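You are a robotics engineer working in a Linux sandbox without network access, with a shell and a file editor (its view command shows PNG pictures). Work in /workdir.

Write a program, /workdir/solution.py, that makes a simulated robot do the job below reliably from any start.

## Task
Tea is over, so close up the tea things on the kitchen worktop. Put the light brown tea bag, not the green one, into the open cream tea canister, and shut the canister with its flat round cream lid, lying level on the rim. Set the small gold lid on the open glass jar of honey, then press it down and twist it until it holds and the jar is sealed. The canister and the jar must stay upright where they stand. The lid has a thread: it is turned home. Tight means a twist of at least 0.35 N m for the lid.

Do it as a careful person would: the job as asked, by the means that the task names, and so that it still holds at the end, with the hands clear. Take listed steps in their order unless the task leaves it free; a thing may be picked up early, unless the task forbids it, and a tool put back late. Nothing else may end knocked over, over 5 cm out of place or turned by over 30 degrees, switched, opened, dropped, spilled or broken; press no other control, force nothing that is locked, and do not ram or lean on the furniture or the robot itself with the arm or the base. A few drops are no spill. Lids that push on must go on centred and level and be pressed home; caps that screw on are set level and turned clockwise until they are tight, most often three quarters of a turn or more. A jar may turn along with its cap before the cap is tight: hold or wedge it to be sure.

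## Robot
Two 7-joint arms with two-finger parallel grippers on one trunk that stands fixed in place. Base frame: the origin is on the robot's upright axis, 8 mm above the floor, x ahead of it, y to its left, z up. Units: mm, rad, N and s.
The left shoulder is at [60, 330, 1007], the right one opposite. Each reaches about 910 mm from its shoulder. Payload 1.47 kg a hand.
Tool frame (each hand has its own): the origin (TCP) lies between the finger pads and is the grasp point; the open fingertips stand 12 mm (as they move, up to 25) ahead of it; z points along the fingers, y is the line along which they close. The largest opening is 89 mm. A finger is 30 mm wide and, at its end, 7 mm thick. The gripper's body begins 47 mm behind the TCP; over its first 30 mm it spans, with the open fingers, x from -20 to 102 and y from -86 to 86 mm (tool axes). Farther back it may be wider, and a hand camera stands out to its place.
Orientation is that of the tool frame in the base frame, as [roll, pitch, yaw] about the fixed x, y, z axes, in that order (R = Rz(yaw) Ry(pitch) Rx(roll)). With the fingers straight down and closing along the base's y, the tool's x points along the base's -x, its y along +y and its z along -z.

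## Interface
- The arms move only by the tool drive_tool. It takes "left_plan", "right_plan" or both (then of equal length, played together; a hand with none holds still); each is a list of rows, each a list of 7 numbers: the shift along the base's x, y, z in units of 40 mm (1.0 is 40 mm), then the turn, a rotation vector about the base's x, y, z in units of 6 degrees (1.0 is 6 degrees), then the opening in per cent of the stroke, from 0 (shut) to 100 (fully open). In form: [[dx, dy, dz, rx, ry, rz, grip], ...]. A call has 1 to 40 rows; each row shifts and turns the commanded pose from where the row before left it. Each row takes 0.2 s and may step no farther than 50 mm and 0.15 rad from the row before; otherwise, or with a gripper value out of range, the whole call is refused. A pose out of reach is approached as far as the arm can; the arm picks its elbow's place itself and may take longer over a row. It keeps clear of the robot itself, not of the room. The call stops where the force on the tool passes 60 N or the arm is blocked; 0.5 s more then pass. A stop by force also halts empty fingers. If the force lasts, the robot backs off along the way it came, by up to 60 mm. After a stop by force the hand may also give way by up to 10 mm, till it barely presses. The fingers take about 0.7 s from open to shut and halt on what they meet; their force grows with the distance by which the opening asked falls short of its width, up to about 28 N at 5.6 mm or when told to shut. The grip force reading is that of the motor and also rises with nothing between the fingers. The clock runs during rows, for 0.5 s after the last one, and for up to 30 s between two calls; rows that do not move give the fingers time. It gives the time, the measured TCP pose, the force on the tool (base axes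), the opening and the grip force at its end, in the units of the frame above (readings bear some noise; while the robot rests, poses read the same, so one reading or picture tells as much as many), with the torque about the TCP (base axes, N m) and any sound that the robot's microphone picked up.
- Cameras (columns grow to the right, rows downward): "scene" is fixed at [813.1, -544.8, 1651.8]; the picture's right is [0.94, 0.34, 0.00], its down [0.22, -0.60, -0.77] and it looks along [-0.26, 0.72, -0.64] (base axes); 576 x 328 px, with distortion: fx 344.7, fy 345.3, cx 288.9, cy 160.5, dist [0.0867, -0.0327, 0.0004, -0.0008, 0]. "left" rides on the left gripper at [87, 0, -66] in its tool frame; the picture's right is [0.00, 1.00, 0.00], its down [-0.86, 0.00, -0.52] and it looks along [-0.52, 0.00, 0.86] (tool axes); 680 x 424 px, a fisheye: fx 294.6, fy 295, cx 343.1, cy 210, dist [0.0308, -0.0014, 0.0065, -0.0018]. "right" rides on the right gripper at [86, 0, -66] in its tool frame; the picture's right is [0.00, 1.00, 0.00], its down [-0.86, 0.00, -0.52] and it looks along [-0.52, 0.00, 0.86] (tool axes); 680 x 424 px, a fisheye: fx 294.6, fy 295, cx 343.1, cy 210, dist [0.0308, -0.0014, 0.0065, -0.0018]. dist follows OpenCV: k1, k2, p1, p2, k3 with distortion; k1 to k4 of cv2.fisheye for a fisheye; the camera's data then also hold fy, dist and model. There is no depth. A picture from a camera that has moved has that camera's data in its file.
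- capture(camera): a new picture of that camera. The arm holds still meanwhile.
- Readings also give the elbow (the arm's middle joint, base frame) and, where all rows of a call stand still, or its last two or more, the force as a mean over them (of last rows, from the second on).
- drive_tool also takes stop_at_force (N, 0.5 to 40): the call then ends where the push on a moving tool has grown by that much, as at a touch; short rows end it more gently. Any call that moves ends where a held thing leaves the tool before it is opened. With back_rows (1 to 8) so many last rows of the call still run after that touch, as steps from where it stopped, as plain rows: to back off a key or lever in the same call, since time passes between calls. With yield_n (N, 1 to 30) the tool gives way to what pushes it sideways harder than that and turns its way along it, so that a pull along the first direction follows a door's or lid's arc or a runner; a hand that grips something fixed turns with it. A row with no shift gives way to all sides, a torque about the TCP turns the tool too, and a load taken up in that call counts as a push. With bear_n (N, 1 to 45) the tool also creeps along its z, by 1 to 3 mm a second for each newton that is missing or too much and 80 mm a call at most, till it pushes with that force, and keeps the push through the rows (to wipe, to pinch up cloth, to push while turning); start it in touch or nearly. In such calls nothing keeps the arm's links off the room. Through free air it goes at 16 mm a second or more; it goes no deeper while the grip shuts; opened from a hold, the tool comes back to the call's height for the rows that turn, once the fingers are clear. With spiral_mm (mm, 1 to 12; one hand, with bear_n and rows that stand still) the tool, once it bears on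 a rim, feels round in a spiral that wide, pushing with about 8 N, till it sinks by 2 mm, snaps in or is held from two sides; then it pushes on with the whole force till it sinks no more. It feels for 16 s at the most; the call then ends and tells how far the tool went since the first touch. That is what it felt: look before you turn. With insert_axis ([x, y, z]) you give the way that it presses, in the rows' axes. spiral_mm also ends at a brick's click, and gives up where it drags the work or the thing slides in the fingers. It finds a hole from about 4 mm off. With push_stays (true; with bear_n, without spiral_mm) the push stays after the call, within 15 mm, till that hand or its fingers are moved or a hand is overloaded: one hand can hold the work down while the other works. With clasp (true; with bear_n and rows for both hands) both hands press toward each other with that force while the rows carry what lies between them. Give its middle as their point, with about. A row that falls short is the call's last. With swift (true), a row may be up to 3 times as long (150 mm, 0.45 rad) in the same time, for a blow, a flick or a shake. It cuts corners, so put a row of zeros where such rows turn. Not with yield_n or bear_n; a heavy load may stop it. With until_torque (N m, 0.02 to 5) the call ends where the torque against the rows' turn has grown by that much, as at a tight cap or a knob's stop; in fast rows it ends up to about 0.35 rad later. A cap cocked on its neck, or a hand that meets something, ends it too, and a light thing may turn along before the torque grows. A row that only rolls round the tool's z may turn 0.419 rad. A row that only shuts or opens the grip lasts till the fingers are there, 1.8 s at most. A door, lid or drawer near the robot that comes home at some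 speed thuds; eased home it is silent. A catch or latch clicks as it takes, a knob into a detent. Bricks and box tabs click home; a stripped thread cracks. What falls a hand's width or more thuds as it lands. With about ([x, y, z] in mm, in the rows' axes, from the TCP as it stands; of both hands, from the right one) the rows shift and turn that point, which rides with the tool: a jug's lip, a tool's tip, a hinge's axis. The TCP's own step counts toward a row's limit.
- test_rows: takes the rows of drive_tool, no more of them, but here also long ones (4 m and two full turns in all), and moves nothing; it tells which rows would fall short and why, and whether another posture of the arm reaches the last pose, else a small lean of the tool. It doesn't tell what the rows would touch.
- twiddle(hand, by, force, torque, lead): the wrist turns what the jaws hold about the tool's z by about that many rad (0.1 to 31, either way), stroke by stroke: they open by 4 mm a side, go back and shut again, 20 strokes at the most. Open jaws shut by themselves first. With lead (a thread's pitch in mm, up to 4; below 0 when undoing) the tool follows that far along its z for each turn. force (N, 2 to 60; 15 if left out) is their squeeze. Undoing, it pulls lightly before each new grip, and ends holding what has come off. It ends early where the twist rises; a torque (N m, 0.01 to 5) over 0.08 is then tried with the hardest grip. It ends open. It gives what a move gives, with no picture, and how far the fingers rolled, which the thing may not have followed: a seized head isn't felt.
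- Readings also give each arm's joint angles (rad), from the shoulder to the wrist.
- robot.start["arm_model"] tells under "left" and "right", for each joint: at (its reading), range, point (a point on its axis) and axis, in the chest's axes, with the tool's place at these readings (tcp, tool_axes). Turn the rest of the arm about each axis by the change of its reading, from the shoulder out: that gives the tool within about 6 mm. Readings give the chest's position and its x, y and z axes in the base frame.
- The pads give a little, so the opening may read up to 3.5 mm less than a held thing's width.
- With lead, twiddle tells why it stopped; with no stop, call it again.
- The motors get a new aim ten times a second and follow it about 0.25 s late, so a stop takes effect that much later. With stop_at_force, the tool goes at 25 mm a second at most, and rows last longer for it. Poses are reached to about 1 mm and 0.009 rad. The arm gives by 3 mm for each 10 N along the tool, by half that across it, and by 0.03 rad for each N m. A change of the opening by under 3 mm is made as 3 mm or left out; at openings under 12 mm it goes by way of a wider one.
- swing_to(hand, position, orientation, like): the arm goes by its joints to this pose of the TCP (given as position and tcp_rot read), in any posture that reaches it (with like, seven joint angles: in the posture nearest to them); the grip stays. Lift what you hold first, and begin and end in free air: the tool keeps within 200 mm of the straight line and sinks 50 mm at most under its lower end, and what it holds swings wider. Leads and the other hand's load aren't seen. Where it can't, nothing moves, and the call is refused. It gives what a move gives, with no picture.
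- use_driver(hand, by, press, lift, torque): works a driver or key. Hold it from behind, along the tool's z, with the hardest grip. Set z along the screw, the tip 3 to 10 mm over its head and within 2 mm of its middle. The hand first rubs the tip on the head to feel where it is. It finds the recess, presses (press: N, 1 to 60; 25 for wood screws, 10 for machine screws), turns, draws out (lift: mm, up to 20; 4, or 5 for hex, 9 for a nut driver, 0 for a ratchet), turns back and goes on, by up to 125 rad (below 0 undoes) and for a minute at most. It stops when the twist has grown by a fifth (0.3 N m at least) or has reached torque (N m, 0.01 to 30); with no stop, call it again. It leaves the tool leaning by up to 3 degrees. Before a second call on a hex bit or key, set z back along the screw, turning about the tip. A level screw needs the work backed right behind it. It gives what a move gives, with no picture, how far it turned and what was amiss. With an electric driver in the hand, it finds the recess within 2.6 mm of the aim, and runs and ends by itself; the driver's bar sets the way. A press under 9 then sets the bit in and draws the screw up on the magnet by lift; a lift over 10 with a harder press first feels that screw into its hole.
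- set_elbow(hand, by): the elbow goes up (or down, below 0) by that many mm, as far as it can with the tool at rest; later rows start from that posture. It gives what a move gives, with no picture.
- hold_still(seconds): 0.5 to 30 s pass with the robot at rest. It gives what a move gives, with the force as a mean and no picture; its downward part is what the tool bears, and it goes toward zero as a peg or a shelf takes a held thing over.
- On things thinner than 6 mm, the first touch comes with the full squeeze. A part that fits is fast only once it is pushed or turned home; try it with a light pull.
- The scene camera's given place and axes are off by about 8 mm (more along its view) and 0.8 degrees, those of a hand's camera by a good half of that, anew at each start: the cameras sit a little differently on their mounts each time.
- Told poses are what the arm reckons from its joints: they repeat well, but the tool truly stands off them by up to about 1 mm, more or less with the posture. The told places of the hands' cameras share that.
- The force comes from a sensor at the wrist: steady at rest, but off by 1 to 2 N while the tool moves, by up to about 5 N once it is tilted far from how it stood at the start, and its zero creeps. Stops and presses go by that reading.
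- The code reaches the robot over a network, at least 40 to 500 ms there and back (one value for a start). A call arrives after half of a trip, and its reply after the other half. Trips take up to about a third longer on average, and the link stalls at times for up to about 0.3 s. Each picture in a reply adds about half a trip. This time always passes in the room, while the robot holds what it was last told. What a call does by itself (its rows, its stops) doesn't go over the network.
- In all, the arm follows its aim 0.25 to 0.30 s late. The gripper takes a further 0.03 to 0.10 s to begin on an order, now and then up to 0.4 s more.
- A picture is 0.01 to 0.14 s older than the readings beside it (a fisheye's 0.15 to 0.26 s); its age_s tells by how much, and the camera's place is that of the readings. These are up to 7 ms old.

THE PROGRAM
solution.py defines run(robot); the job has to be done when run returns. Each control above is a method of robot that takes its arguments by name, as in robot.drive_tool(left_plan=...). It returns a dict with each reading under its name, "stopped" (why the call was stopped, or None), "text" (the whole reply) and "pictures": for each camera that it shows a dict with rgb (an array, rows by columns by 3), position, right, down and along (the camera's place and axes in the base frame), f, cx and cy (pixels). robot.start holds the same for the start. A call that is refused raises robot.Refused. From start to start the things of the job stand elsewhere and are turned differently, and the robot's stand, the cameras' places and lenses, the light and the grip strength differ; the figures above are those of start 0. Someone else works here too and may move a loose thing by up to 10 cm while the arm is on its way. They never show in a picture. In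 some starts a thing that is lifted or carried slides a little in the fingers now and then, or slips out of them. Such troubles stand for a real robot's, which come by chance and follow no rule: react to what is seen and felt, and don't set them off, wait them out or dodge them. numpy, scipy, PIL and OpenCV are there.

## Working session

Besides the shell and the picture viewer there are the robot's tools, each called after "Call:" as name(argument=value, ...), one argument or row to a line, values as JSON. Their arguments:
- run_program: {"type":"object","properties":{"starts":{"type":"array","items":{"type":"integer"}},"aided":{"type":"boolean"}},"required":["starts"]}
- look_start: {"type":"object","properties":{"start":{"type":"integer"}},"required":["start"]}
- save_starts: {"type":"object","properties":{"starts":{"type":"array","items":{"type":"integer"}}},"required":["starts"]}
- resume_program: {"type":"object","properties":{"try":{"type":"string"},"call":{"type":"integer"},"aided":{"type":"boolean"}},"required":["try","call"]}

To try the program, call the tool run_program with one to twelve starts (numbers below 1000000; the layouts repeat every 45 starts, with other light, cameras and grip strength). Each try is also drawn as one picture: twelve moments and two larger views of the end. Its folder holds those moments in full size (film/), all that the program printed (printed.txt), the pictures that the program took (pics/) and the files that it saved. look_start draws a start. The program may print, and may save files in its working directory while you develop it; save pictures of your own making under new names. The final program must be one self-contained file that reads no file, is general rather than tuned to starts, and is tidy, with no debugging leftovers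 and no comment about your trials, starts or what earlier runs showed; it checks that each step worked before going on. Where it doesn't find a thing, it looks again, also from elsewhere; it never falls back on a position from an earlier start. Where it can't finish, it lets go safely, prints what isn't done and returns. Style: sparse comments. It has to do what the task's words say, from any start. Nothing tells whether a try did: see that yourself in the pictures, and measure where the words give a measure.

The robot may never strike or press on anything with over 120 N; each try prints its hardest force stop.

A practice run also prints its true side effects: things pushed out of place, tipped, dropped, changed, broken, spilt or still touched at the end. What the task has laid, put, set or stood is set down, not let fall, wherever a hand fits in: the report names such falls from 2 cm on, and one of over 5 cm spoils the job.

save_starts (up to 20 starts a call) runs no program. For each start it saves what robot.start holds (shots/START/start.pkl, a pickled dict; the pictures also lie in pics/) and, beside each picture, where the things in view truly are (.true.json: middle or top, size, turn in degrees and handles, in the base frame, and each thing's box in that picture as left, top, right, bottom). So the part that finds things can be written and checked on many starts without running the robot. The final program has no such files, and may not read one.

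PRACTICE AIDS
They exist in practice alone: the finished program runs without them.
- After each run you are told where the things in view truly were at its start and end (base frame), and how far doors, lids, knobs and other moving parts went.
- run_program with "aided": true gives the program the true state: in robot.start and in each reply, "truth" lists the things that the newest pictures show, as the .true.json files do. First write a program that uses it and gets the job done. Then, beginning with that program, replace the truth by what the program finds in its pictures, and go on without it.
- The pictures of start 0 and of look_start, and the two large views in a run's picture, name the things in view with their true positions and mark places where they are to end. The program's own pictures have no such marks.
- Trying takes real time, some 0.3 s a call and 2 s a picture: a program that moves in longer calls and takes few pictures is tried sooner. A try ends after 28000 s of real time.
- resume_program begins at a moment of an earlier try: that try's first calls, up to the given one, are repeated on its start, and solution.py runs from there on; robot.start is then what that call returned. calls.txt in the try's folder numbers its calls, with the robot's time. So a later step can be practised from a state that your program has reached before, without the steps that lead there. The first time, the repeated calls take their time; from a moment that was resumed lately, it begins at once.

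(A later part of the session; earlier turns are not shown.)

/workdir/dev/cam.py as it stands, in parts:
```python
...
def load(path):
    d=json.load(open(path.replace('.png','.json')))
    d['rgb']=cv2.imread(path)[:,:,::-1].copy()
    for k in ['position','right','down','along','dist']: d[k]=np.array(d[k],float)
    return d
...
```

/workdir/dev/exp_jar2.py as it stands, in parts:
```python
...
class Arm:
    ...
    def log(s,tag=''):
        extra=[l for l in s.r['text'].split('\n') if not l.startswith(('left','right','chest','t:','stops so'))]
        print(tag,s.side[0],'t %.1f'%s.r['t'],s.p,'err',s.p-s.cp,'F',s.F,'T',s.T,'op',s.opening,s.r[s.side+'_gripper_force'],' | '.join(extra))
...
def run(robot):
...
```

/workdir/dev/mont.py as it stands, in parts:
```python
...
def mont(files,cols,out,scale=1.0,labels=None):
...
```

```bash
cd /workdir; cat solution.py | tail -90; cat dev/exp_jar2.py; cat dev/mont.py; ls runs/019_start0 runs/019_start0/pics
```

```text
import numpy as np, cv2, pickle
from scipy.spatial.transform import Rotation as Rot
np.set_printoptions(precision=2,suppress=True,linewidth=200)
UP=np.array([0,0,1.])
def unit(v): v=np.asarray(v,float); return v/np.linalg.norm(v)
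def rot(axis,deg): return Rot.from_rotvec(unit(axis)*np.radians(deg)).as_matrix()
def attitude(heading,lean,roll=0.):
    a=np.radians(lean)
    R=np.array([[np.cos(a),0,np.sin(a)],[0,-1,0],[np.sin(a),0,-np.cos(a)]])
    return rot(UP,heading)@R@rot(UP,roll)
def tip(mm): return 11.6+np.sqrt(55**2-(mm/2-9)**2)-42.04
class Arm:
    quiet=False
    def __init__(s,robot,side):
        s.robot=robot;s.side=side
        s.shoulder=np.array([60,330 if side=='left' else -330,1007.])
        s.read(robot.start);s.grip=s.opening/.89;s.sync()
    def sync(s): s.cp=s.p.copy();s.cR=s.R.copy()
    def read(s,r):
        k=s.side+'_';s.r=r
        s.p=np.array(r[k+'position']);s.R=Rot.from_euler('xyz',r[k+'tcp_rot']).as_matrix()
        s.F=np.array(r.get(k+'mean force',r[k+'ft_force']));s.T=np.array(r[k+'ft_torque']);s.opening=r[k+'opening'];s.q=np.array(r[k+'joint angles'])
        return r
    def heading(s,p): return np.degrees(np.arctan2(p[1]-s.shoulder[1],p[0]-s.shoulder[0]))
    def slack(s,p,R):
        v=p-R[:,2]*247-s.shoulder;a=v@R[:,2]
        return 648.8-np.hypot(a,np.sqrt(v@v-a*a)-76)
    def log(s,tag=''):
        extra=[l for l in s.r['text'].split('\n') if not l.startswith(('left','right','chest','t:','stops so'))]
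        print(tag,s.side[0],'t %.1f'%s.r['t'],s.p,'err',s.p-s.cp,'F',s.F,'T',s.T,'op',s.opening,s.r[s.side+'_gripper_force'],' | '.join(extra))
    def move(s,p=None,R=None,mm=None,step=40,turn=.14,wait=0,pivot=None,**kw):
        if mm is not None: s.grip=min(100,mm/.89)
        p=s.cp if p is None else np.asarray(p,float);R=s.cR if R is None else R
        c=np.zeros(3) if pivot is None else np.asarray(pivot,float)
        p0,R0=s.cp,s.cR
        d=p+R@c-p0-R0@c;w=Rot.from_matrix(R@R0.T).as_rotvec()
        n=int(min(40-wait,max(1,np.ceil(np.linalg.norm(p-p0)/step),np.ceil(np.linalg.norm(w)/turn))))
        at=lambda f:(p0+R0@c+d*f-Rot.from_rotvec(w*f).as_matrix()@R0@c,Rot.from_rotvec(w*f).as_matrix()@R0)
        rows=[[*map(float,(at((i+1)/n)[0]-at(i/n)[0])/40),*map(float,np.degrees(w)/n/6),float(min(100,s.grip))] for i in range(n)]
        r=s.read(s.robot.drive_tool(**{s.side+'_plan':rows+[[0]*6+[min(100,s.grip)]]*wait},**kw))
        s.cp,s.cR=p,R
        if r['stopped']:
            if "row's line" in r['stopped']:
                f=(s.p-p0)@d/(d@d) if d@d>1 else Rot.from_matrix(s.R@R0.T).as_rotvec()@w/(w@w)
                s.cp,s.cR=at(f)
            else:
                s.sync()
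                if 'left the tool' in r['stopped']:
                    print('LEFT TOOL');return s.move(p,R,None,step,turn,wait,pivot,**kw)
        s.quiet or s.log();return r
    def swing(s,p,R,like=(0,0,0,1.4,0,.6,0)):
        r=s.read(s.robot.swing_to(hand=s.side,position=list(map(float,p)),orientation=list(map(float,Rot.from_matrix(R).as_euler('xyz'))),like=list(map(float,like))));s.sync();s.log('swing');return r
N='tea canister lid';B='breakfast tea bag';C='tea canister';J='clover honey jar';G='lid'
TR={}
def tr(r,*names):
    for t in r['truth']:
        TR[t['name']]=t
        if t['name'] in names: print('   TRUTH',t['name'],t['centre'],'yaw',t['yaw'],'tilt',t['tilt'],t['foot_top_z'])
def foot(n): return np.array(TR[n]['centre'][:2]+[TR[n]['foot_top_z'][0]])
def run(robot):
    Arm.log=lambda *a:None
    L=Arm(robot,'left');R=Arm(robot,'right');tr(robot.start);out=[]
    home={a:(a.p,a.R,a.q) for a in (L,R)}
    def see(a,tag):
        r=robot.capture(camera=a.side);tr(r);c=dict(r['pictures'][a.side]);c.pop('rgb')
        out.append(dict(tag=tag,side=a.side,p=a.p,R=a.R,opening=a.opening,grip=a.grip,cam=c,truth=dict(TR)))
    for a,hs in [(L,(5,-15)),(R,(15,-5))]:
        a.swing(a.shoulder+rot(UP,hs[0])@[500,0,190],attitude(hs[0],45));a.move(wait=1);see(a,'A')
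        a.move(a.shoulder+rot(UP,hs[1])@[500,0,190],attitude(hs[1],45),40,wait=2);see(a,'B')
    if foot(J)[1]<-400:
        R.move(R.shoulder+rot(UP,-35)@[500,0,190],attitude(-35,45),89,wait=2);see(R,'C')
    z=foot(C)[2]
    for n in (B,N,C,J,G):
        if n not in TR:continue
        a=R if n in (J,G) or foot(C)[1]<-200 else L
        c=foot(n);h=a.heading(c);p=c+UP*185-rot(UP,h)[:,0]*45
        lean=next(x for x in range(35,80,5) if a.slack(p,attitude(h,x))>5 or x==75)
        a.move(p,attitude(h,lean),89,wait=2);see(a,n)
        if n==C:a.move(a.shoulder+[500,0,190],attitude(0,45))
    for a in (L,R):
        a.move(a.shoulder+[400,0,250],attitude(0,30));a.move(a.shoulder+[280,0,250],attitude(0,-15))
    pickle.dump(out,open('meta.pkl','wb'))
import numpy as np, cv2, pickle
from scipy.spatial.transform import Rotation as Rot
np.set_printoptions(precision=2,suppress=True,linewidth=200)
UP=np.array([0,0,1.])
def unit(v): v=np.asarray(v,float); return v/np.linalg.norm(v)
def rot(axis,deg): return Rot.from_rotvec(unit(axis)*np.radians(deg)).as_matrix()
def attitude(heading,lean,roll=0.):
    a=np.radians(lean)
    R=np.array([[np.cos(a),0,np.sin(a)],[0,-1,0],[np.sin(a),0,-np.cos(a)]])
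    return rot(UP,heading)@R@rot(UP,roll)
def tip(mm): return 11.6+np.sqrt(55**2-(mm/2-9)**2)-42.04
class Arm:
    quiet=False
    def __init__(s,robot,side):
        s.robot=robot;s.side=side
        s.shoulder=np.array([60,330 if side=='left' else -330,1007.])
        s.read(robot.start);s.grip=s.opening/.89;s.sync()
    def sync(s): s.cp=s.p.copy();s.cR=s.R.copy()
    def read(s,r):
        k=s.side+'_';s.r=r
        s.p=np.array(r[k+'position']);s.R=Rot.from_euler('xyz',r[k+'tcp_rot']).as_matrix()
        s.F=np.array(r.get(k+'mean force',r[k+'ft_force']));s.T=np.array(r[k+'ft_torque']);s.opening=r[k+'opening'];s.q=np.array(r[k+'joint angles'])
        return r
    def heading(s,p): return np.degrees(np.arctan2(p[1]-s.shoulder[1],p[0]-s.shoulder[0]))
    def slack(s,p,R):
        v=p-R[:,2]*247-s.shoulder;a=v@R[:,2]
        return 648.8-np.hypot(a,np.sqrt(v@v-a*a)-76)
    def log(s,tag=''):
        extra=[l for l in s.r['text'].split('\n') if not l.startswith(('left','right','chest','t:','stops so'))]
        print(tag,s.side[0],'t %.1f'%s.r['t'],s.p,'err',s.p-s.cp,'F',s.F,'T',s.T,'op',s.opening,s.r[s.side+'_gripper_force'],' | '.join(extra))
    def move(s,p=None,R=None,mm=None,step=40,turn=.14,wait=0,pivot=None,**kw):
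        if mm is not None: s.grip=min(100,mm/.89)
        p=s.cp if p is None else np.asarray(p,float);R=s.cR if R is None else R
        c=np.zeros(3) if pivot is None else np.asarray(pivot,float)
        p0,R0=s.cp,s.cR
        d=p+R@c-p0-R0@c;w=Rot.from_matrix(R@R0.T).as_rotvec()
        n=int(min(40-wait,max(1,np.ceil(np.linalg.norm(p-p0)/step),np.ceil(np.linalg.norm(w)/turn))))
        at=lambda f:(p0+R0@c+d*f-Rot.from_rotvec(w*f).as_matrix()@R0@c,Rot.from_rotvec(w*f).as_matrix()@R0)
        rows=[[*map(float,(at((i+1)/n)[0]-at(i/n)[0])/40),*map(float,np.degrees(w)/n/6),float(min(100,s.grip))] for i in range(n)]
        r=s.read(s.robot.drive_tool(**{s.side+'_plan':rows+[[0]*6+[min(100,s.grip)]]*wait},**kw))
        s.cp,s.cR=p,R
        if r['stopped']:
            if "row's line" in r['stopped']:
                f=(s.p-p0)@d/(d@d) if d@d>1 else Rot.from_matrix(s.R@R0.T).as_rotvec()@w/(w@w)
                s.cp,s.cR=at(f)
            else:
                s.sync()
                if 'left the tool' in r['stopped']:
                    print('LEFT TOOL');return s.move(p,R,None,step,turn,wait,pivot,**kw)
        s.quiet or s.log();return r
    def swing(s,p,R,like=(0,0,0,1.4,0,.6,0)):
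        r=s.read(s.robot.swing_to(hand=s.side,position=list(map(float,p)),orientation=list(map(float,Rot.from_matrix(R).as_euler('xyz'))),like=list(map(float,like))));s.sync();s.log('swing');return r
N='tea canister lid';B='breakfast tea bag';C='tea canister';J='clover honey jar';G='lid'
TR={}
def tr(r,*names):
    for t in r['truth']:
        TR[t['name']]=t
        if t['name'] in names: print('   TRUTH',t['name'],t['centre'],'yaw',t['yaw'],'tilt',t['tilt'],t['foot_top_z'])
def foot(n): return np.array(TR[n]['centre'][:2]+[TR[n]['foot_top_z'][0]])
def run(robot):
    L=Arm(robot,'left');R=Arm(robot,'right');tr(robot.start);Arm.quiet=True
    h=R.heading(foot(J))-10
    r=R.swing(R.shoulder+rot(UP,h)@[500,0,190],attitude(h,45))
    L.swing(L.shoulder+[500,0,190],attitude(0,45))
    see=lambda *n:tr(robot.capture(camera='right'),*n)
    see()
    def rep(tag):
        see();print(tag,'cap',foot(G)-foot(J),TR[G]['tilt'],TR[G]['yaw'],'jar',foot(J)[:2],TR[J]['yaw'],TR[J]['tilt'],'err',R.p-R.cp,'F',R.F,'Tz',R.T[2],R.opening,(R.r['stopped'] or '')[28:60])
    pv=np.array([-13,0,tip(57)])
    def gp(c,h):
        A=attitude(h,lean);return c-A@pv,A
    hj=R.heading(foot(J))
    for lean in range(10,80,3):
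        if R.slack(*gp(foot(J)+UP*125,hj+35))>8:break
    print('lean',lean)
    for k in range(3):
        cap=foot(G);h=R.heading(cap)
        def gap(h):
            v=rot(UP,h).T@(foot(J)-cap);return np.hypot(max(0,abs(v[1])-80),max(0,abs(v[0]+20)-50))-34
        h=max(h+np.arange(-40,61,10),key=lambda x:min(gap(x),10)-abs(x-h)*.01+min(0,R.slack(*gp(cap+UP*130,x))))
        R.move(*gp(cap+UP*130,h),68)
        R.move(*gp(cap+UP*25,h),step=15)
        see()
        if np.linalg.norm(foot(G)-cap)<2:break
    R.move(*gp(cap+UP*4,h),step=5)
    R.move(mm=0,wait=3)
    R.move(R.cp+UP*130,step=20)
    for k in range(3):
        jar=foot(J)+UP*113;h=R.heading(jar)
        R.move(*gp(jar+UP*14,h+35),step=20)
        see()
        if np.linalg.norm(foot(J)+UP*113-jar)<2:break
    hl=L.heading(jar);A=attitude(hl,75);d=rot(UP,hl)[:,0];g=foot(J)+UP*42-d*10
    L.move(g-d*70+UP*80,A,89);L.move(g-d*70,step=15,stop_at_force=8);L.move(g,step=10,stop_at_force=5);L.move(mm=0,wait=3)
    print('hold',L.p-L.cp,L.opening,L.F,L.q,L.r['stopped']);rep('held')
    e=(foot(J)-foot(G)+R.p-R.cp)*[1,1,0]
    R.move(R.cp+e+[1.5,2,0])
    R.move(R.cp-UP*28,step=1,stop_at_force=4);rep('touch')
    r=R.move(wait=3,bear_n=8,spiral_mm=5,insert_axis=[0,0,-1]);rep('spiral');R.log()
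    R.sync();R.move(wait=3);rep('still')
    for k in range(9):
        c=R.cp+R.cR@pv
        r=R.move(*gp(c,h-25),pivot=pv,until_torque=.5,turn=.06)
        rep('turn')
        if r['stopped']: R.move(wait=3);rep('rest')
        c=R.cp+R.cR@pv;c[2]=(R.p+R.R@pv)[2]
        R.move(c-R.cR@pv)
        R.move(mm=68)
        if r['stopped']:break
        R.move(*gp(c,h+35),pivot=pv)
        R.move(mm=0,wait=1)
        R.move(R.cp-UP*3,step=2,wait=2)
    R.move(R.p+UP*40,step=5)
    L.move(mm=89);L.move(g-d*70)
    rep('end')
import sys,cv2,numpy as np
def mont(files,cols,out,scale=1.0,labels=None):
    ims=[cv2.imread(f) if isinstance(f,str) else f for f in files]
    ims=[cv2.resize(i,None,fx=scale,fy=scale,interpolation=cv2.INTER_CUBIC if scale>1 else cv2.INTER_AREA) for i in ims]
    h=max(i.shape[0] for i in ims);w=max(i.shape[1] for i in ims)
    rows=(len(ims)+cols-1)//cols
    M=np.zeros((rows*h,cols*w,3),np.uint8)
    for k,i in enumerate(ims):
        i=i.copy()
        if labels: cv2.putText(i,str(labels[k]),(4,16),0,0.55,(0,255,0),2)
        M[k//cols*h:k//cols*h+i.shape[0],k%cols*w:k%cols*w+i.shape[1]]=i
    cv2.imwrite(out,M)
if __name__=='__main__':
    mont(sys.argv[4:],int(sys.argv[2]),sys.argv[1],float(sys.argv[3]),[f[-28:] for f in sys.argv[4:]])
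runs/019_start0:
calls.txt
film
film.png
meta.pkl
pics
printed.txt
solution.py

runs/019_start0/pics:
000_left.json
000_left.png
000_right.json
000_right.png
000_scene.json
000_scene.png
003_left.json
003_left.png
006_left.json
006_left.png
010_right.json
010_right.png
012_right.json
012_right.png
015_left.json
015_left.png
017_left.json
017_left.png
019_left.json
019_left.png
023_right.json
023_right.png
025_right.json
025_right.png
```

```bash
cd /workdir; python3 dev/mont.py pics/m1.png 2 1.0 runs/019_start0/pics/{003_left,006_left,010_right,012_right}.png; python3 dev/mont.py pics/m2.png 2 1.0 runs/019_start0/pics/{015_left,017_left,019_left,023_right,025_right}.png runs/019_start0/pics/000_scene.png; python3 -c "
import pickle
m=pickle.load(open('runs/019_start0/meta.pkl','rb'))
for k,t in m[-1]['truth'].items(): print(t)
print(m[0]['cam'])
"
```

```text
{'name': 'breakfast tea bag', 'centre': [681.0, 265.0, 910.0], 'size': [45.0, 45.0, 7.0], 'yaw': 7.0, 'tilt': 0, 'foot_top_z': [907.0, 914.0]}
{'name': 'tea canister', 'centre': [808.0, 300.0, 974.0], 'size': [96.0, 96.0, 135.0], 'yaw': 7.0, 'tilt': 0, 'foot_top_z': [907.0, 1042.0]}
{'name': 'tea canister lid', 'centre': [693.0, 418.0, 920.0], 'size': [100.0, 100.0, 26.0], 'yaw': 7.0, 'tilt': 0, 'foot_top_z': [907.0, 933.0]}
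{'name': 'clover honey jar', 'centre': [734.0, -45.0, 963.0], 'size': [68.0, 68.0, 113.0], 'yaw': -123.0, 'tilt': 0, 'foot_top_z': [907.0, 1020.0]}
{'name': 'small glass board', 'centre': [730.0, 362.0, 904.0], 'size': [280.0, 300.0, 5.0], 'yaw': 7.0, 'tilt': 0, 'foot_top_z': [902.0, 907.0]}
{'name': 'lid', 'centre': [781.0, -146.0, 914.0], 'size': [58.0, 57.0, 15.0], 'yaw': 7.0, 'tilt': 0, 'foot_top_z': [907.0, 922.0]}
{'name': 'large glass board', 'centre': [788.0, -125.0, 904.0], 'size': [280.0, 420.0, 5.0], 'yaw': 7.0, 'tilt': 0, 'foot_top_z': [902.0, 907.0]}
{'name': 'brown mug', 'centre': [991.0, 254.0, 1176.0], 'size': [120.0, 78.0, 90.0], 'yaw': -63.0, 'tilt': 84, 'foot_top_z': [1111.0, 1240.0]}
{'name': 'white mug', 'centre': [986.0, 282.0, 986.0], 'size': [120.0, 78.0, 90.0], 'yaw': -88.0, 'tilt': 84, 'foot_top_z': [921.0, 1050.0]}
{'name': 'cutlery unit right drawer', 'centre': [781.0, 464.0, 763.0], 'handles': [[554.0, 434.0, 792.0]], 'moves': 'slides', 'axis': [-0.99, -0.12, 0.0], 'now': 0.0, 'shut_open': [0.0, 417.0]}
{'name': 'kettle lid', 'centre': [971.0, 537.0, 1116.0], 'handles': [[973.0, 521.0, 1140.0]], 'moves': 'turns', 'axis': [-0.99, -0.12, 0.0], 'pivot': [964.0, 595.0, 1116.0], 'now': -0.0, 'shut_open': [0.0, 82.0]}
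{'name': 'mug tree', 'centre': [1040.0, 264.0, 1077.0], 'size': [178.0, 178.0, 350.0], 'yaw': 7.0, 'tilt': 0, 'foot_top_z': [902.0, 1252.0]}
{'name': 'grey mug', 'centre': [1061.0, 214.0, 1076.0], 'size': [120.0, 78.0, 90.0], 'yaw': 12.0, 'tilt': 84, 'foot_top_z': [1011.0, 1140.0]}
{'name': 'kettle', 'centre': [968.0, 565.0, 1015.0], 'size': [219.0, 156.0, 196.0], 'yaw': 97.0, 'tilt': 0, 'foot_top_z': [918.0, 1113.0], 'handles': [[957.0, 658.0, 1031.0]]}
{'name': 'kettle base', 'centre': [972.0, 534.0, 913.0], 'size': [179.0, 179.0, 23.0], 'yaw': 97.0, 'tilt': 0, 'foot_top_z': [902.0, 925.0]}
{'name': 'mint tea bag', 'centre': [645.0, 818.0, 905.0], 'size': [45.0, 45.0, 7.0], 'yaw': 27.0, 'tilt': 0, 'foot_top_z': [902.0, 909.0]}
{'name': 'white jug', 'centre': [1061.0, 38.0, 1007.0], 'size': [175.0, 119.0, 210.0], 'yaw': 87.0, 'tilt': 0, 'foot_top_z': [902.0, 1112.0], 'handles': [[1066.0, 119.0, 1035.0]]}
{'name': 'kitchen roll', 'centre': [1111.0, -127.0, 1017.0], 'size': [112.0, 112.0, 230.0], 'yaw': 7.0, 'tilt': 0, 'foot_top_z': [902.0, 1132.0]}
{'name': 'bag holder', 'centre': [1173.0, -240.0, 1082.0], 'size': [96.0, 96.0, 360.0], 'yaw': 7.0, 'tilt': 0, 'foot_top_z': [902.0, 1262.0]}
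{'position': array([ 571.7,  374.3, 1305.8]), 'right': array([ 8.820e-02, -9.961e-01,  8.000e-04]), 'down': array([-0.9673, -0.0858, -0.2387]), 'along': array([ 0.2378,  0.0202, -0.9711]), 'f': 294.6, 'cx': 343.1, 'cy': 210.0, 'fy': 295.0, 'dist': array([ 0.0308, -0.0014,  0.0065, -0.0018]), 'model': 'fisheye', 'age_s': 0.189}
```

View /workdir/pics/m1.png

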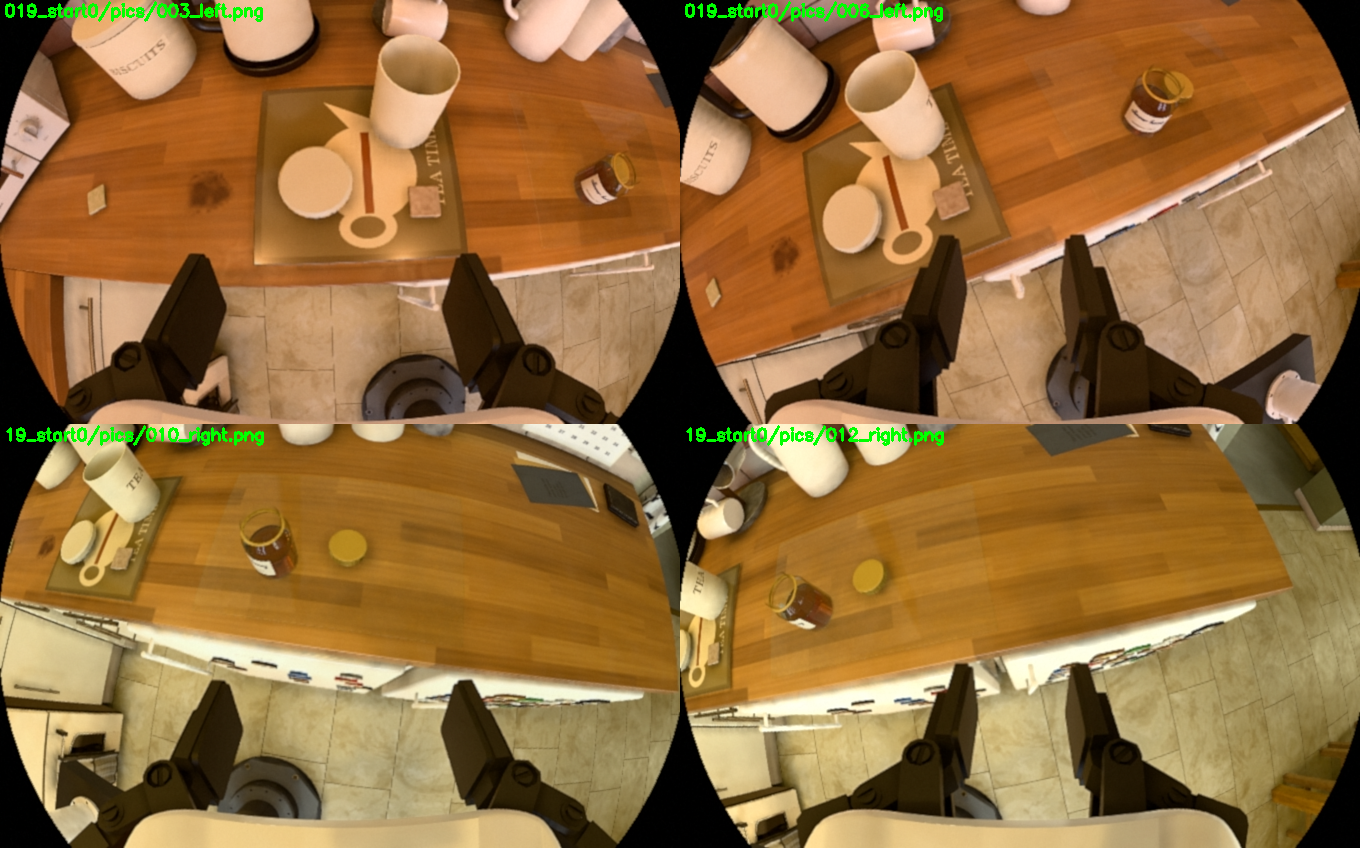

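View /workdir/pics/m2.png

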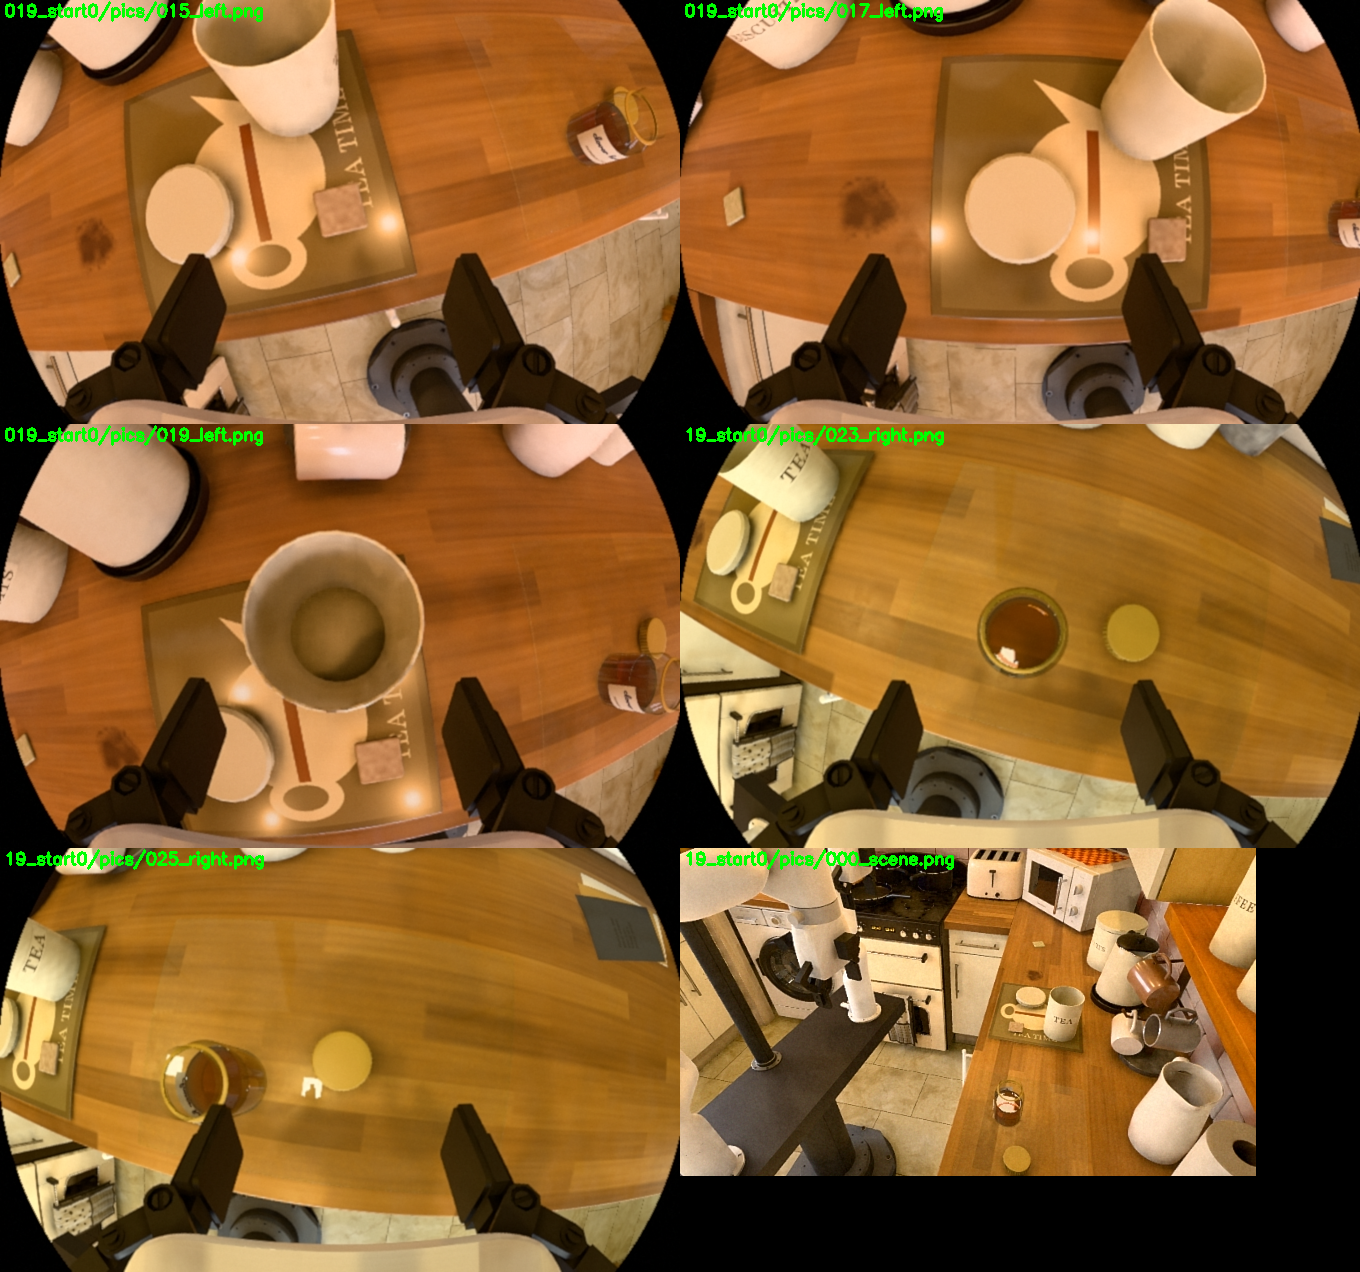

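```bash
cd /workdir; cat > dev/data.py <<'EOF'
import pickle,glob,os,cv2,numpy as np
np.set_printoptions(precision=2,suppress=True,linewidth=200)
N='tea canister lid';B='breakfast tea bag';C='tea canister';J='clover honey jar';G='lid'
RUNS=sorted(glob.glob('/workdir/runs/019_start*')+glob.glob('/workdir/runs/020_start*'),key=lambda s:int(s.split('start')[1]))
def load(run):
    m=pickle.load(open(run+'/meta.pkl','rb'))
    fs=sorted(f for f in glob.glob(run+'/pics/*.png') if not os.path.basename(f).startswith('000'))
    for e,f in zip(m,fs):
        e['cam']['rgb']=cv2.imread(f)[:,:,::-1].copy();e['file']=f
    return m
def num(run): return int(run.split('start')[1])
def foot(e,n):
    t=e['truth'][n];return np.array(t['centre'][:2]+[t['foot_top_z'][0]])
EOF
cat > dev/t.py <<'EOF'
from data import *
from mont import mont
ims=[];lab=[]
for r in RUNS:
    m=load(r)
    for e in m[0],m[2]:
        c=e['cam'];print(num(r),e['side'][0],e['R'].T@(c['position']-e['p']),e['R'].T@c['along']*100,e['R'].T@c['right']*100,c['f'],c['cx'],c['cy'],e['opening'],m[1]['opening']) if num(r)<6 else None
    if num(r)<6:
        for e in m[:4]: ims.append(e['cam']['rgb'][200:,40:640,::-1]);lab.append(num(r))
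mont(ims,4,'/workdir/pics/m1.png',.7,lab)
EOF
cd dev; python3 t.py
```

```text
0 l [ 86.21   0.11 -67.26] [-51.67  -0.03  85.61] [  0.01 100.     0.05] 294.6 343.1 210.0 89.0 40.0
0 r [ 85.45   0.09 -66.02] [-51.5   -0.07  85.72] [  0.2  100.     0.21] 294.6 343.1 210.0 89.0 40.0
1 l [ 86.12   0.15 -67.33] [-51.7    0.12  85.59] [ 0.05 99.99 -0.11] 294.6 343.1 210.0 88.8 40.5
1 r [ 85.4   -0.02 -65.93] [-51.67   0.13  85.62] [  0.08 100.    -0.1 ] 294.6 343.1 210.0 88.8 40.5
2 l [ 85.84   0.02 -67.11] [-51.78  -0.04  85.55] [  0.01 100.     0.05] 294.6 343.1 210.0 88.8 40.3
2 r [ 85.38  -0.01 -65.69] [-51.78   0.02  85.55] [ -0.06 100.    -0.06] 294.6 343.1 210.0 88.8 40.3
3 l [ 86.11   0.39 -67.09] [-51.56  -0.06  85.68] [ -0.1 100.    0. ] 294.6 343.1 210.0 88.8 40.0
3 r [ 85.58  -0.02 -65.75] [-51.6    0.02  85.66] [ -0.11 100.    -0.09] 294.6 343.1 210.0 88.8 40.0
4 l [ 85.66   0.2  -67.24] [-51.71   0.03  85.6 ] [  0.01 100.    -0.03] 294.6 343.1 210.0 88.8 40.5
4 r [ 85.44   0.06 -65.99] [-51.78   0.04  85.55] [  0.05 100.    -0.01] 294.6 343.1 210.0 88.8 40.5
5 l [ 85.89   0.2  -67.24] [-51.58  -0.    85.67] [  0.16 100.     0.1 ] 294.6 343.1 210.0 88.8 40.0
5 r [ 85.37   0.01 -65.41] [-51.71  -0.13  85.6 ] [  0.15 100.     0.23] 294.6 343.1 210.0 88.8 40.0
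```

View /workdir/pics/m1.png

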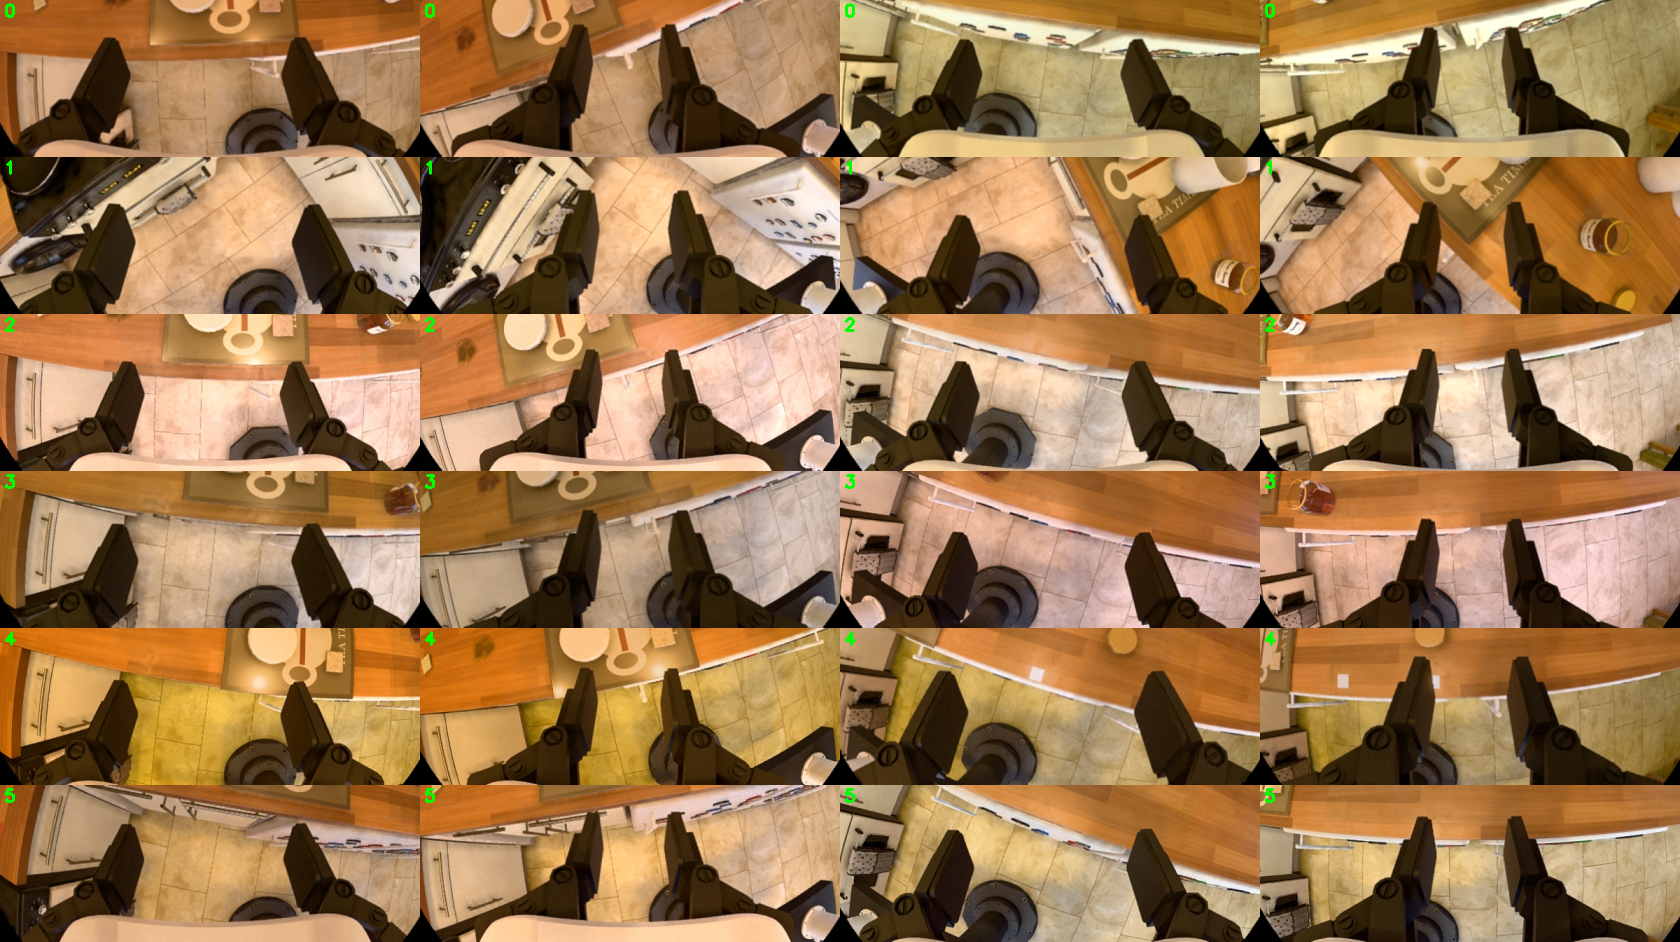

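```bash
cd /workdir/dev; cat > t.py <<'EOF'
from data import *
from mont import mont
m=load(RUNS[2])
ims=[]
for e,x in (m[0],130),(m[0],420),(m[1],190),(m[1],360):
    im=e['cam']['rgb'][240:400,x:x+130,::-1].astype(float)/255
    ims.append((im**.6*255).astype(np.uint8))
mont(ims,2,'/workdir/pics/m1.png',4.5)
EOF
python3 t.py
```

```text
(no output)
```

View /workdir/pics/m1.png

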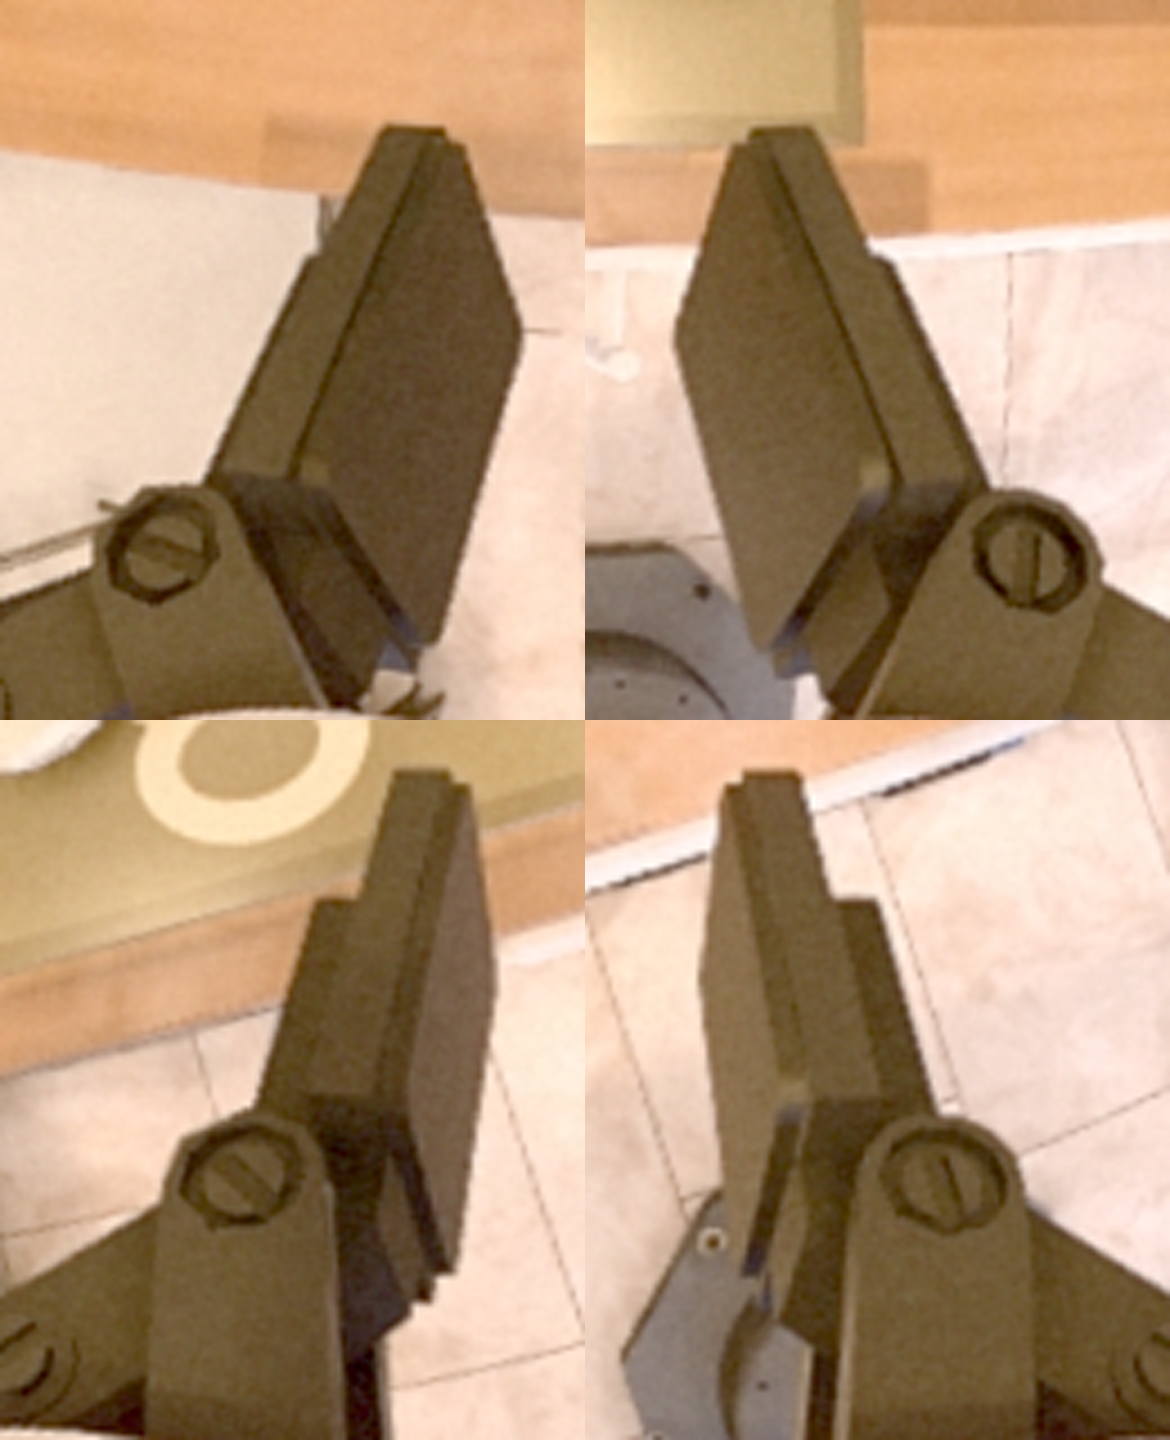

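```bash
cd /workdir/dev; cat > v0.py <<'EOF'
import cv2
import numpy as np
from scipy.spatial.transform import Rotation

UP = np.array([0.0, 0.0, 1.0])


def unit(v):
    return v / np.linalg.norm(v, axis=-1, keepdims=True)


def spin(degrees, axis=UP):
    return Rotation.from_rotvec(np.radians(degrees) * np.asarray(axis)).as_matrix()


def fingertip(opening):
    """How far the fingertips stand ahead of the TCP."""
    return np.sqrt(55 ** 2 - (opening / 2 - 9) ** 2) - 30.44


class View:
    """A hand camera's picture; mount corrects the told pose (mm, degrees, in the camera's axes)."""

    def __init__(self, picture, tcp, tool, opening, mount):
        self.lens, self.tcp, self.tool, self.opening, self.mount = picture, tcp, tool, opening, mount
        self.rgb = cv2.GaussianBlur(np.float32(picture["rgb"]), (0, 0), 0.6)
        self.told = np.array([picture[k] for k in ("right", "down", "along")], float).T

    @property
    def eye(self):
        return self.lens["position"] + self.told @ self.mount[:3]

    def project(self, points):
        q = (points - self.eye) @ self.told @ Rotation.from_rotvec(np.radians(self.mount[3:])).as_matrix()
        r = np.hypot(q[..., 0], q[..., 1]) + 1e-9
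        t = np.minimum(np.arctan2(r, q[..., 2]), 1.5)
        s = t * np.polyval([*self.lens["dist"][3::-1], 1], t * t) / r
        return q[..., :2] * s[..., None] * (self.lens["f"], self.lens["fy"]) + (self.lens["cx"], self.lens["cy"])

    def colours(self, pixels):
        flat = np.float32(pixels).reshape(-1, pixels.shape[-2], 2)
        return cv2.remap(self.rgb, flat, None, cv2.INTER_LINEAR).reshape(*pixels.shape[:-1], 3)
EOF
cat > t.py <<'EOF'
from data import *
from v0 import *
from scipy.optimize import least_squares
from scipy.sparse import lil_matrix
import pickle
def edges(g,op):
    X,T,PX,PZ,BX,BY,BZ,Y0,K=g
    E=[((X,2.5,0),(X,T-1,0),5),((X,T,-1),(X,T,-11),8),((-PX+2,Y0,PZ),(PX-2,Y0,PZ),12),((-PX,Y0,-30),(-PX,Y0,-4),12),((BX,BY,BZ-2),(BX,BY,-32),10)]
    if op<50:E.append(((BX,BY-3,BZ),(BX,BY-1,BZ),3))
    P=[];D=[]
    for s in 1,-1:
        for a,b,n in E:
            P.append((np.linspace(a,b,n)+(0,op/2,fingertip(op)+K*(op<50)))*(1,s,1));D.append(np.tile(unit(np.subtract(b,a))*(1,s,1)*s,(n,1)))
    return np.vstack(P),np.vstack(D)
g0=np.array([15,7,14,-1,12,11,-15,0,0.])
def pix(v,g):
    P,D=edges(g,v.opening);u=v.project(v.tcp+P@v.tool.T);t=unit(v.project(v.tcp+(P+D*.1)@v.tool.T)-u)
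    return u,t[:,::-1]*(1,-1)
def measure(v,g,rng):
    u,n=pix(v,g);s=np.arange(-rng,rng+.01,.1)
    pr=v.colours(u[:,None]+n[:,None]*(s+.7)[:,None]).sum(-1)-v.colours(u[:,None]+n[:,None]*(s-.7)[:,None]).sum(-1)
    pr=cv2.GaussianBlur(pr,(31,1),4)
    k=pr.argmax(1);return u+n*s[k][:,None],n,np.clip(pr.max(1)/80,0,1)
cams=[]
for r in RUNS:
    m=load(r)
    for side in 'left','right':
        mount=np.zeros(6);vs=[View(e['cam'],e['p'],e['R'],e['opening'],mount) for e in m if e['side']==side][:4]
        grid=np.stack(np.meshgrid(*[np.arange(-10,10.1,1)]*2,np.arange(-10,10.1,2)),-1).reshape(-1,3);sc=0
        for v in vs[:2]:
            P,D=edges(g0,v.opening);u,n=pix(v,g0)
            U=v.project(v.tcp+P@v.tool.T-(grid@v.told.T)[:,None])
            sc=sc+np.clip(np.log((v.colours(U+2*n).sum(-1)+30)/(v.colours(U-2*n).sum(-1)+30)),-.7,.7).mean(1)
        mount[:3]=grid[sc.argmax()];cams.append((num(r),side,mount,vs))
g=g0.copy()
for rng in 4,2.5,1.5,1.5:
    Hs=np.zeros((9,9));bs=np.zeros(9);allr=[]
    for k,side,mount,vs in cams:
        M=[measure(v,g,rng) for v in vs]
        def res(x,gg=None):
            mount[:]=x
            return np.concatenate([((pix(v,g if gg is None else gg)[0]-t)*n).sum(1)*w/.5 for v,(t,n,w) in zip(vs,M)]+[x/[3,3,3,.3,.3,.3]])
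        o=least_squares(res,mount.copy(),loss='soft_l1');x=o.x;r0=res(x);w=(1+r0**2)**-.25
        Jx=np.array([(res(x+d)-r0)/1e-3 for d in np.eye(6)*1e-3]).T*w[:,None];Jg=np.array([(res(x,g+d)-r0)/1e-3 for d in np.eye(9)*1e-3]).T*w[:,None]
        Jg-=Jx@np.linalg.lstsq(Jx,Jg,rcond=None)[0];Hs+=Jg.T@Jg;bs+=Jg.T@(r0*w);allr.append(r0)
    g-=np.linalg.solve(Hs+np.eye(9),bs);print(g,np.median(np.abs(np.concatenate(allr)))*.5)
for side in 'left','right':
    X=np.array([c[2] for c in cams if c[1]==side]);print(X.mean(0),X.std(0),np.abs(X).max(0))
pickle.dump({c[:2]:c[2] for c in cams},open('mounts.pkl','wb'))
EOF
time python3 t.py
```

```text
[16.46  6.88 13.76  0.73  9.07 13.45 -9.99  0.04 -0.04] 0.530905085276624
[16.99  6.84 13.51  0.52  9.18 13.65 -9.6   0.07  0.13] 0.29565661843320584
[16.52  6.85 14.03  0.8   8.57 13.74 -9.5   0.08  0.18] 0.30527507544427784
[15.75  6.81 14.81  1.16  7.74 13.73 -9.05  0.02 -0.07] 0.37174126325037304
[ 0.8  -1.39  2.39  0.24 -0.06  0.1 ] [2.24 2.63 5.89 0.48 0.36 0.41] [ 4.7   6.15 11.69  1.5   0.87  1.15]
[ 1.06 -1.48 -2.09  0.34 -0.04  0.07] [2.56 3.42 5.17 0.37 0.47 0.28] [6.41 8.57 9.82 1.16 1.05 0.64]
real	0m22.689s
user	0m22.397s
sys	0m0.683s
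```

```bash
cd /workdir/dev; cat >> t.py <<'EOF'
from mont import mont
ims=[]
for c in cams[4:6]:
  for v in c[3][:2]:
    S=4;im=cv2.resize(v.lens['rgb'][230:390,130:550,::-1],None,fx=S,fy=S,interpolation=cv2.INTER_CUBIC)
    u,n=pix(v,g0)
    for a,b in zip(u,u+2*n):
        f=lambda p:tuple(int(round(z)) for z in (p-(130,230)+.5)*S-.5)
        cv2.line(im,f(a),f(b),(0,255,0));cv2.circle(im,f(a),2,(0,0,255),-1)
    ims.append(im)
mont(ims[:2],1,'/workdir/pics/m1.png',1)
EOF
python3 t.py >/dev/null
```

```text
(no output)
```

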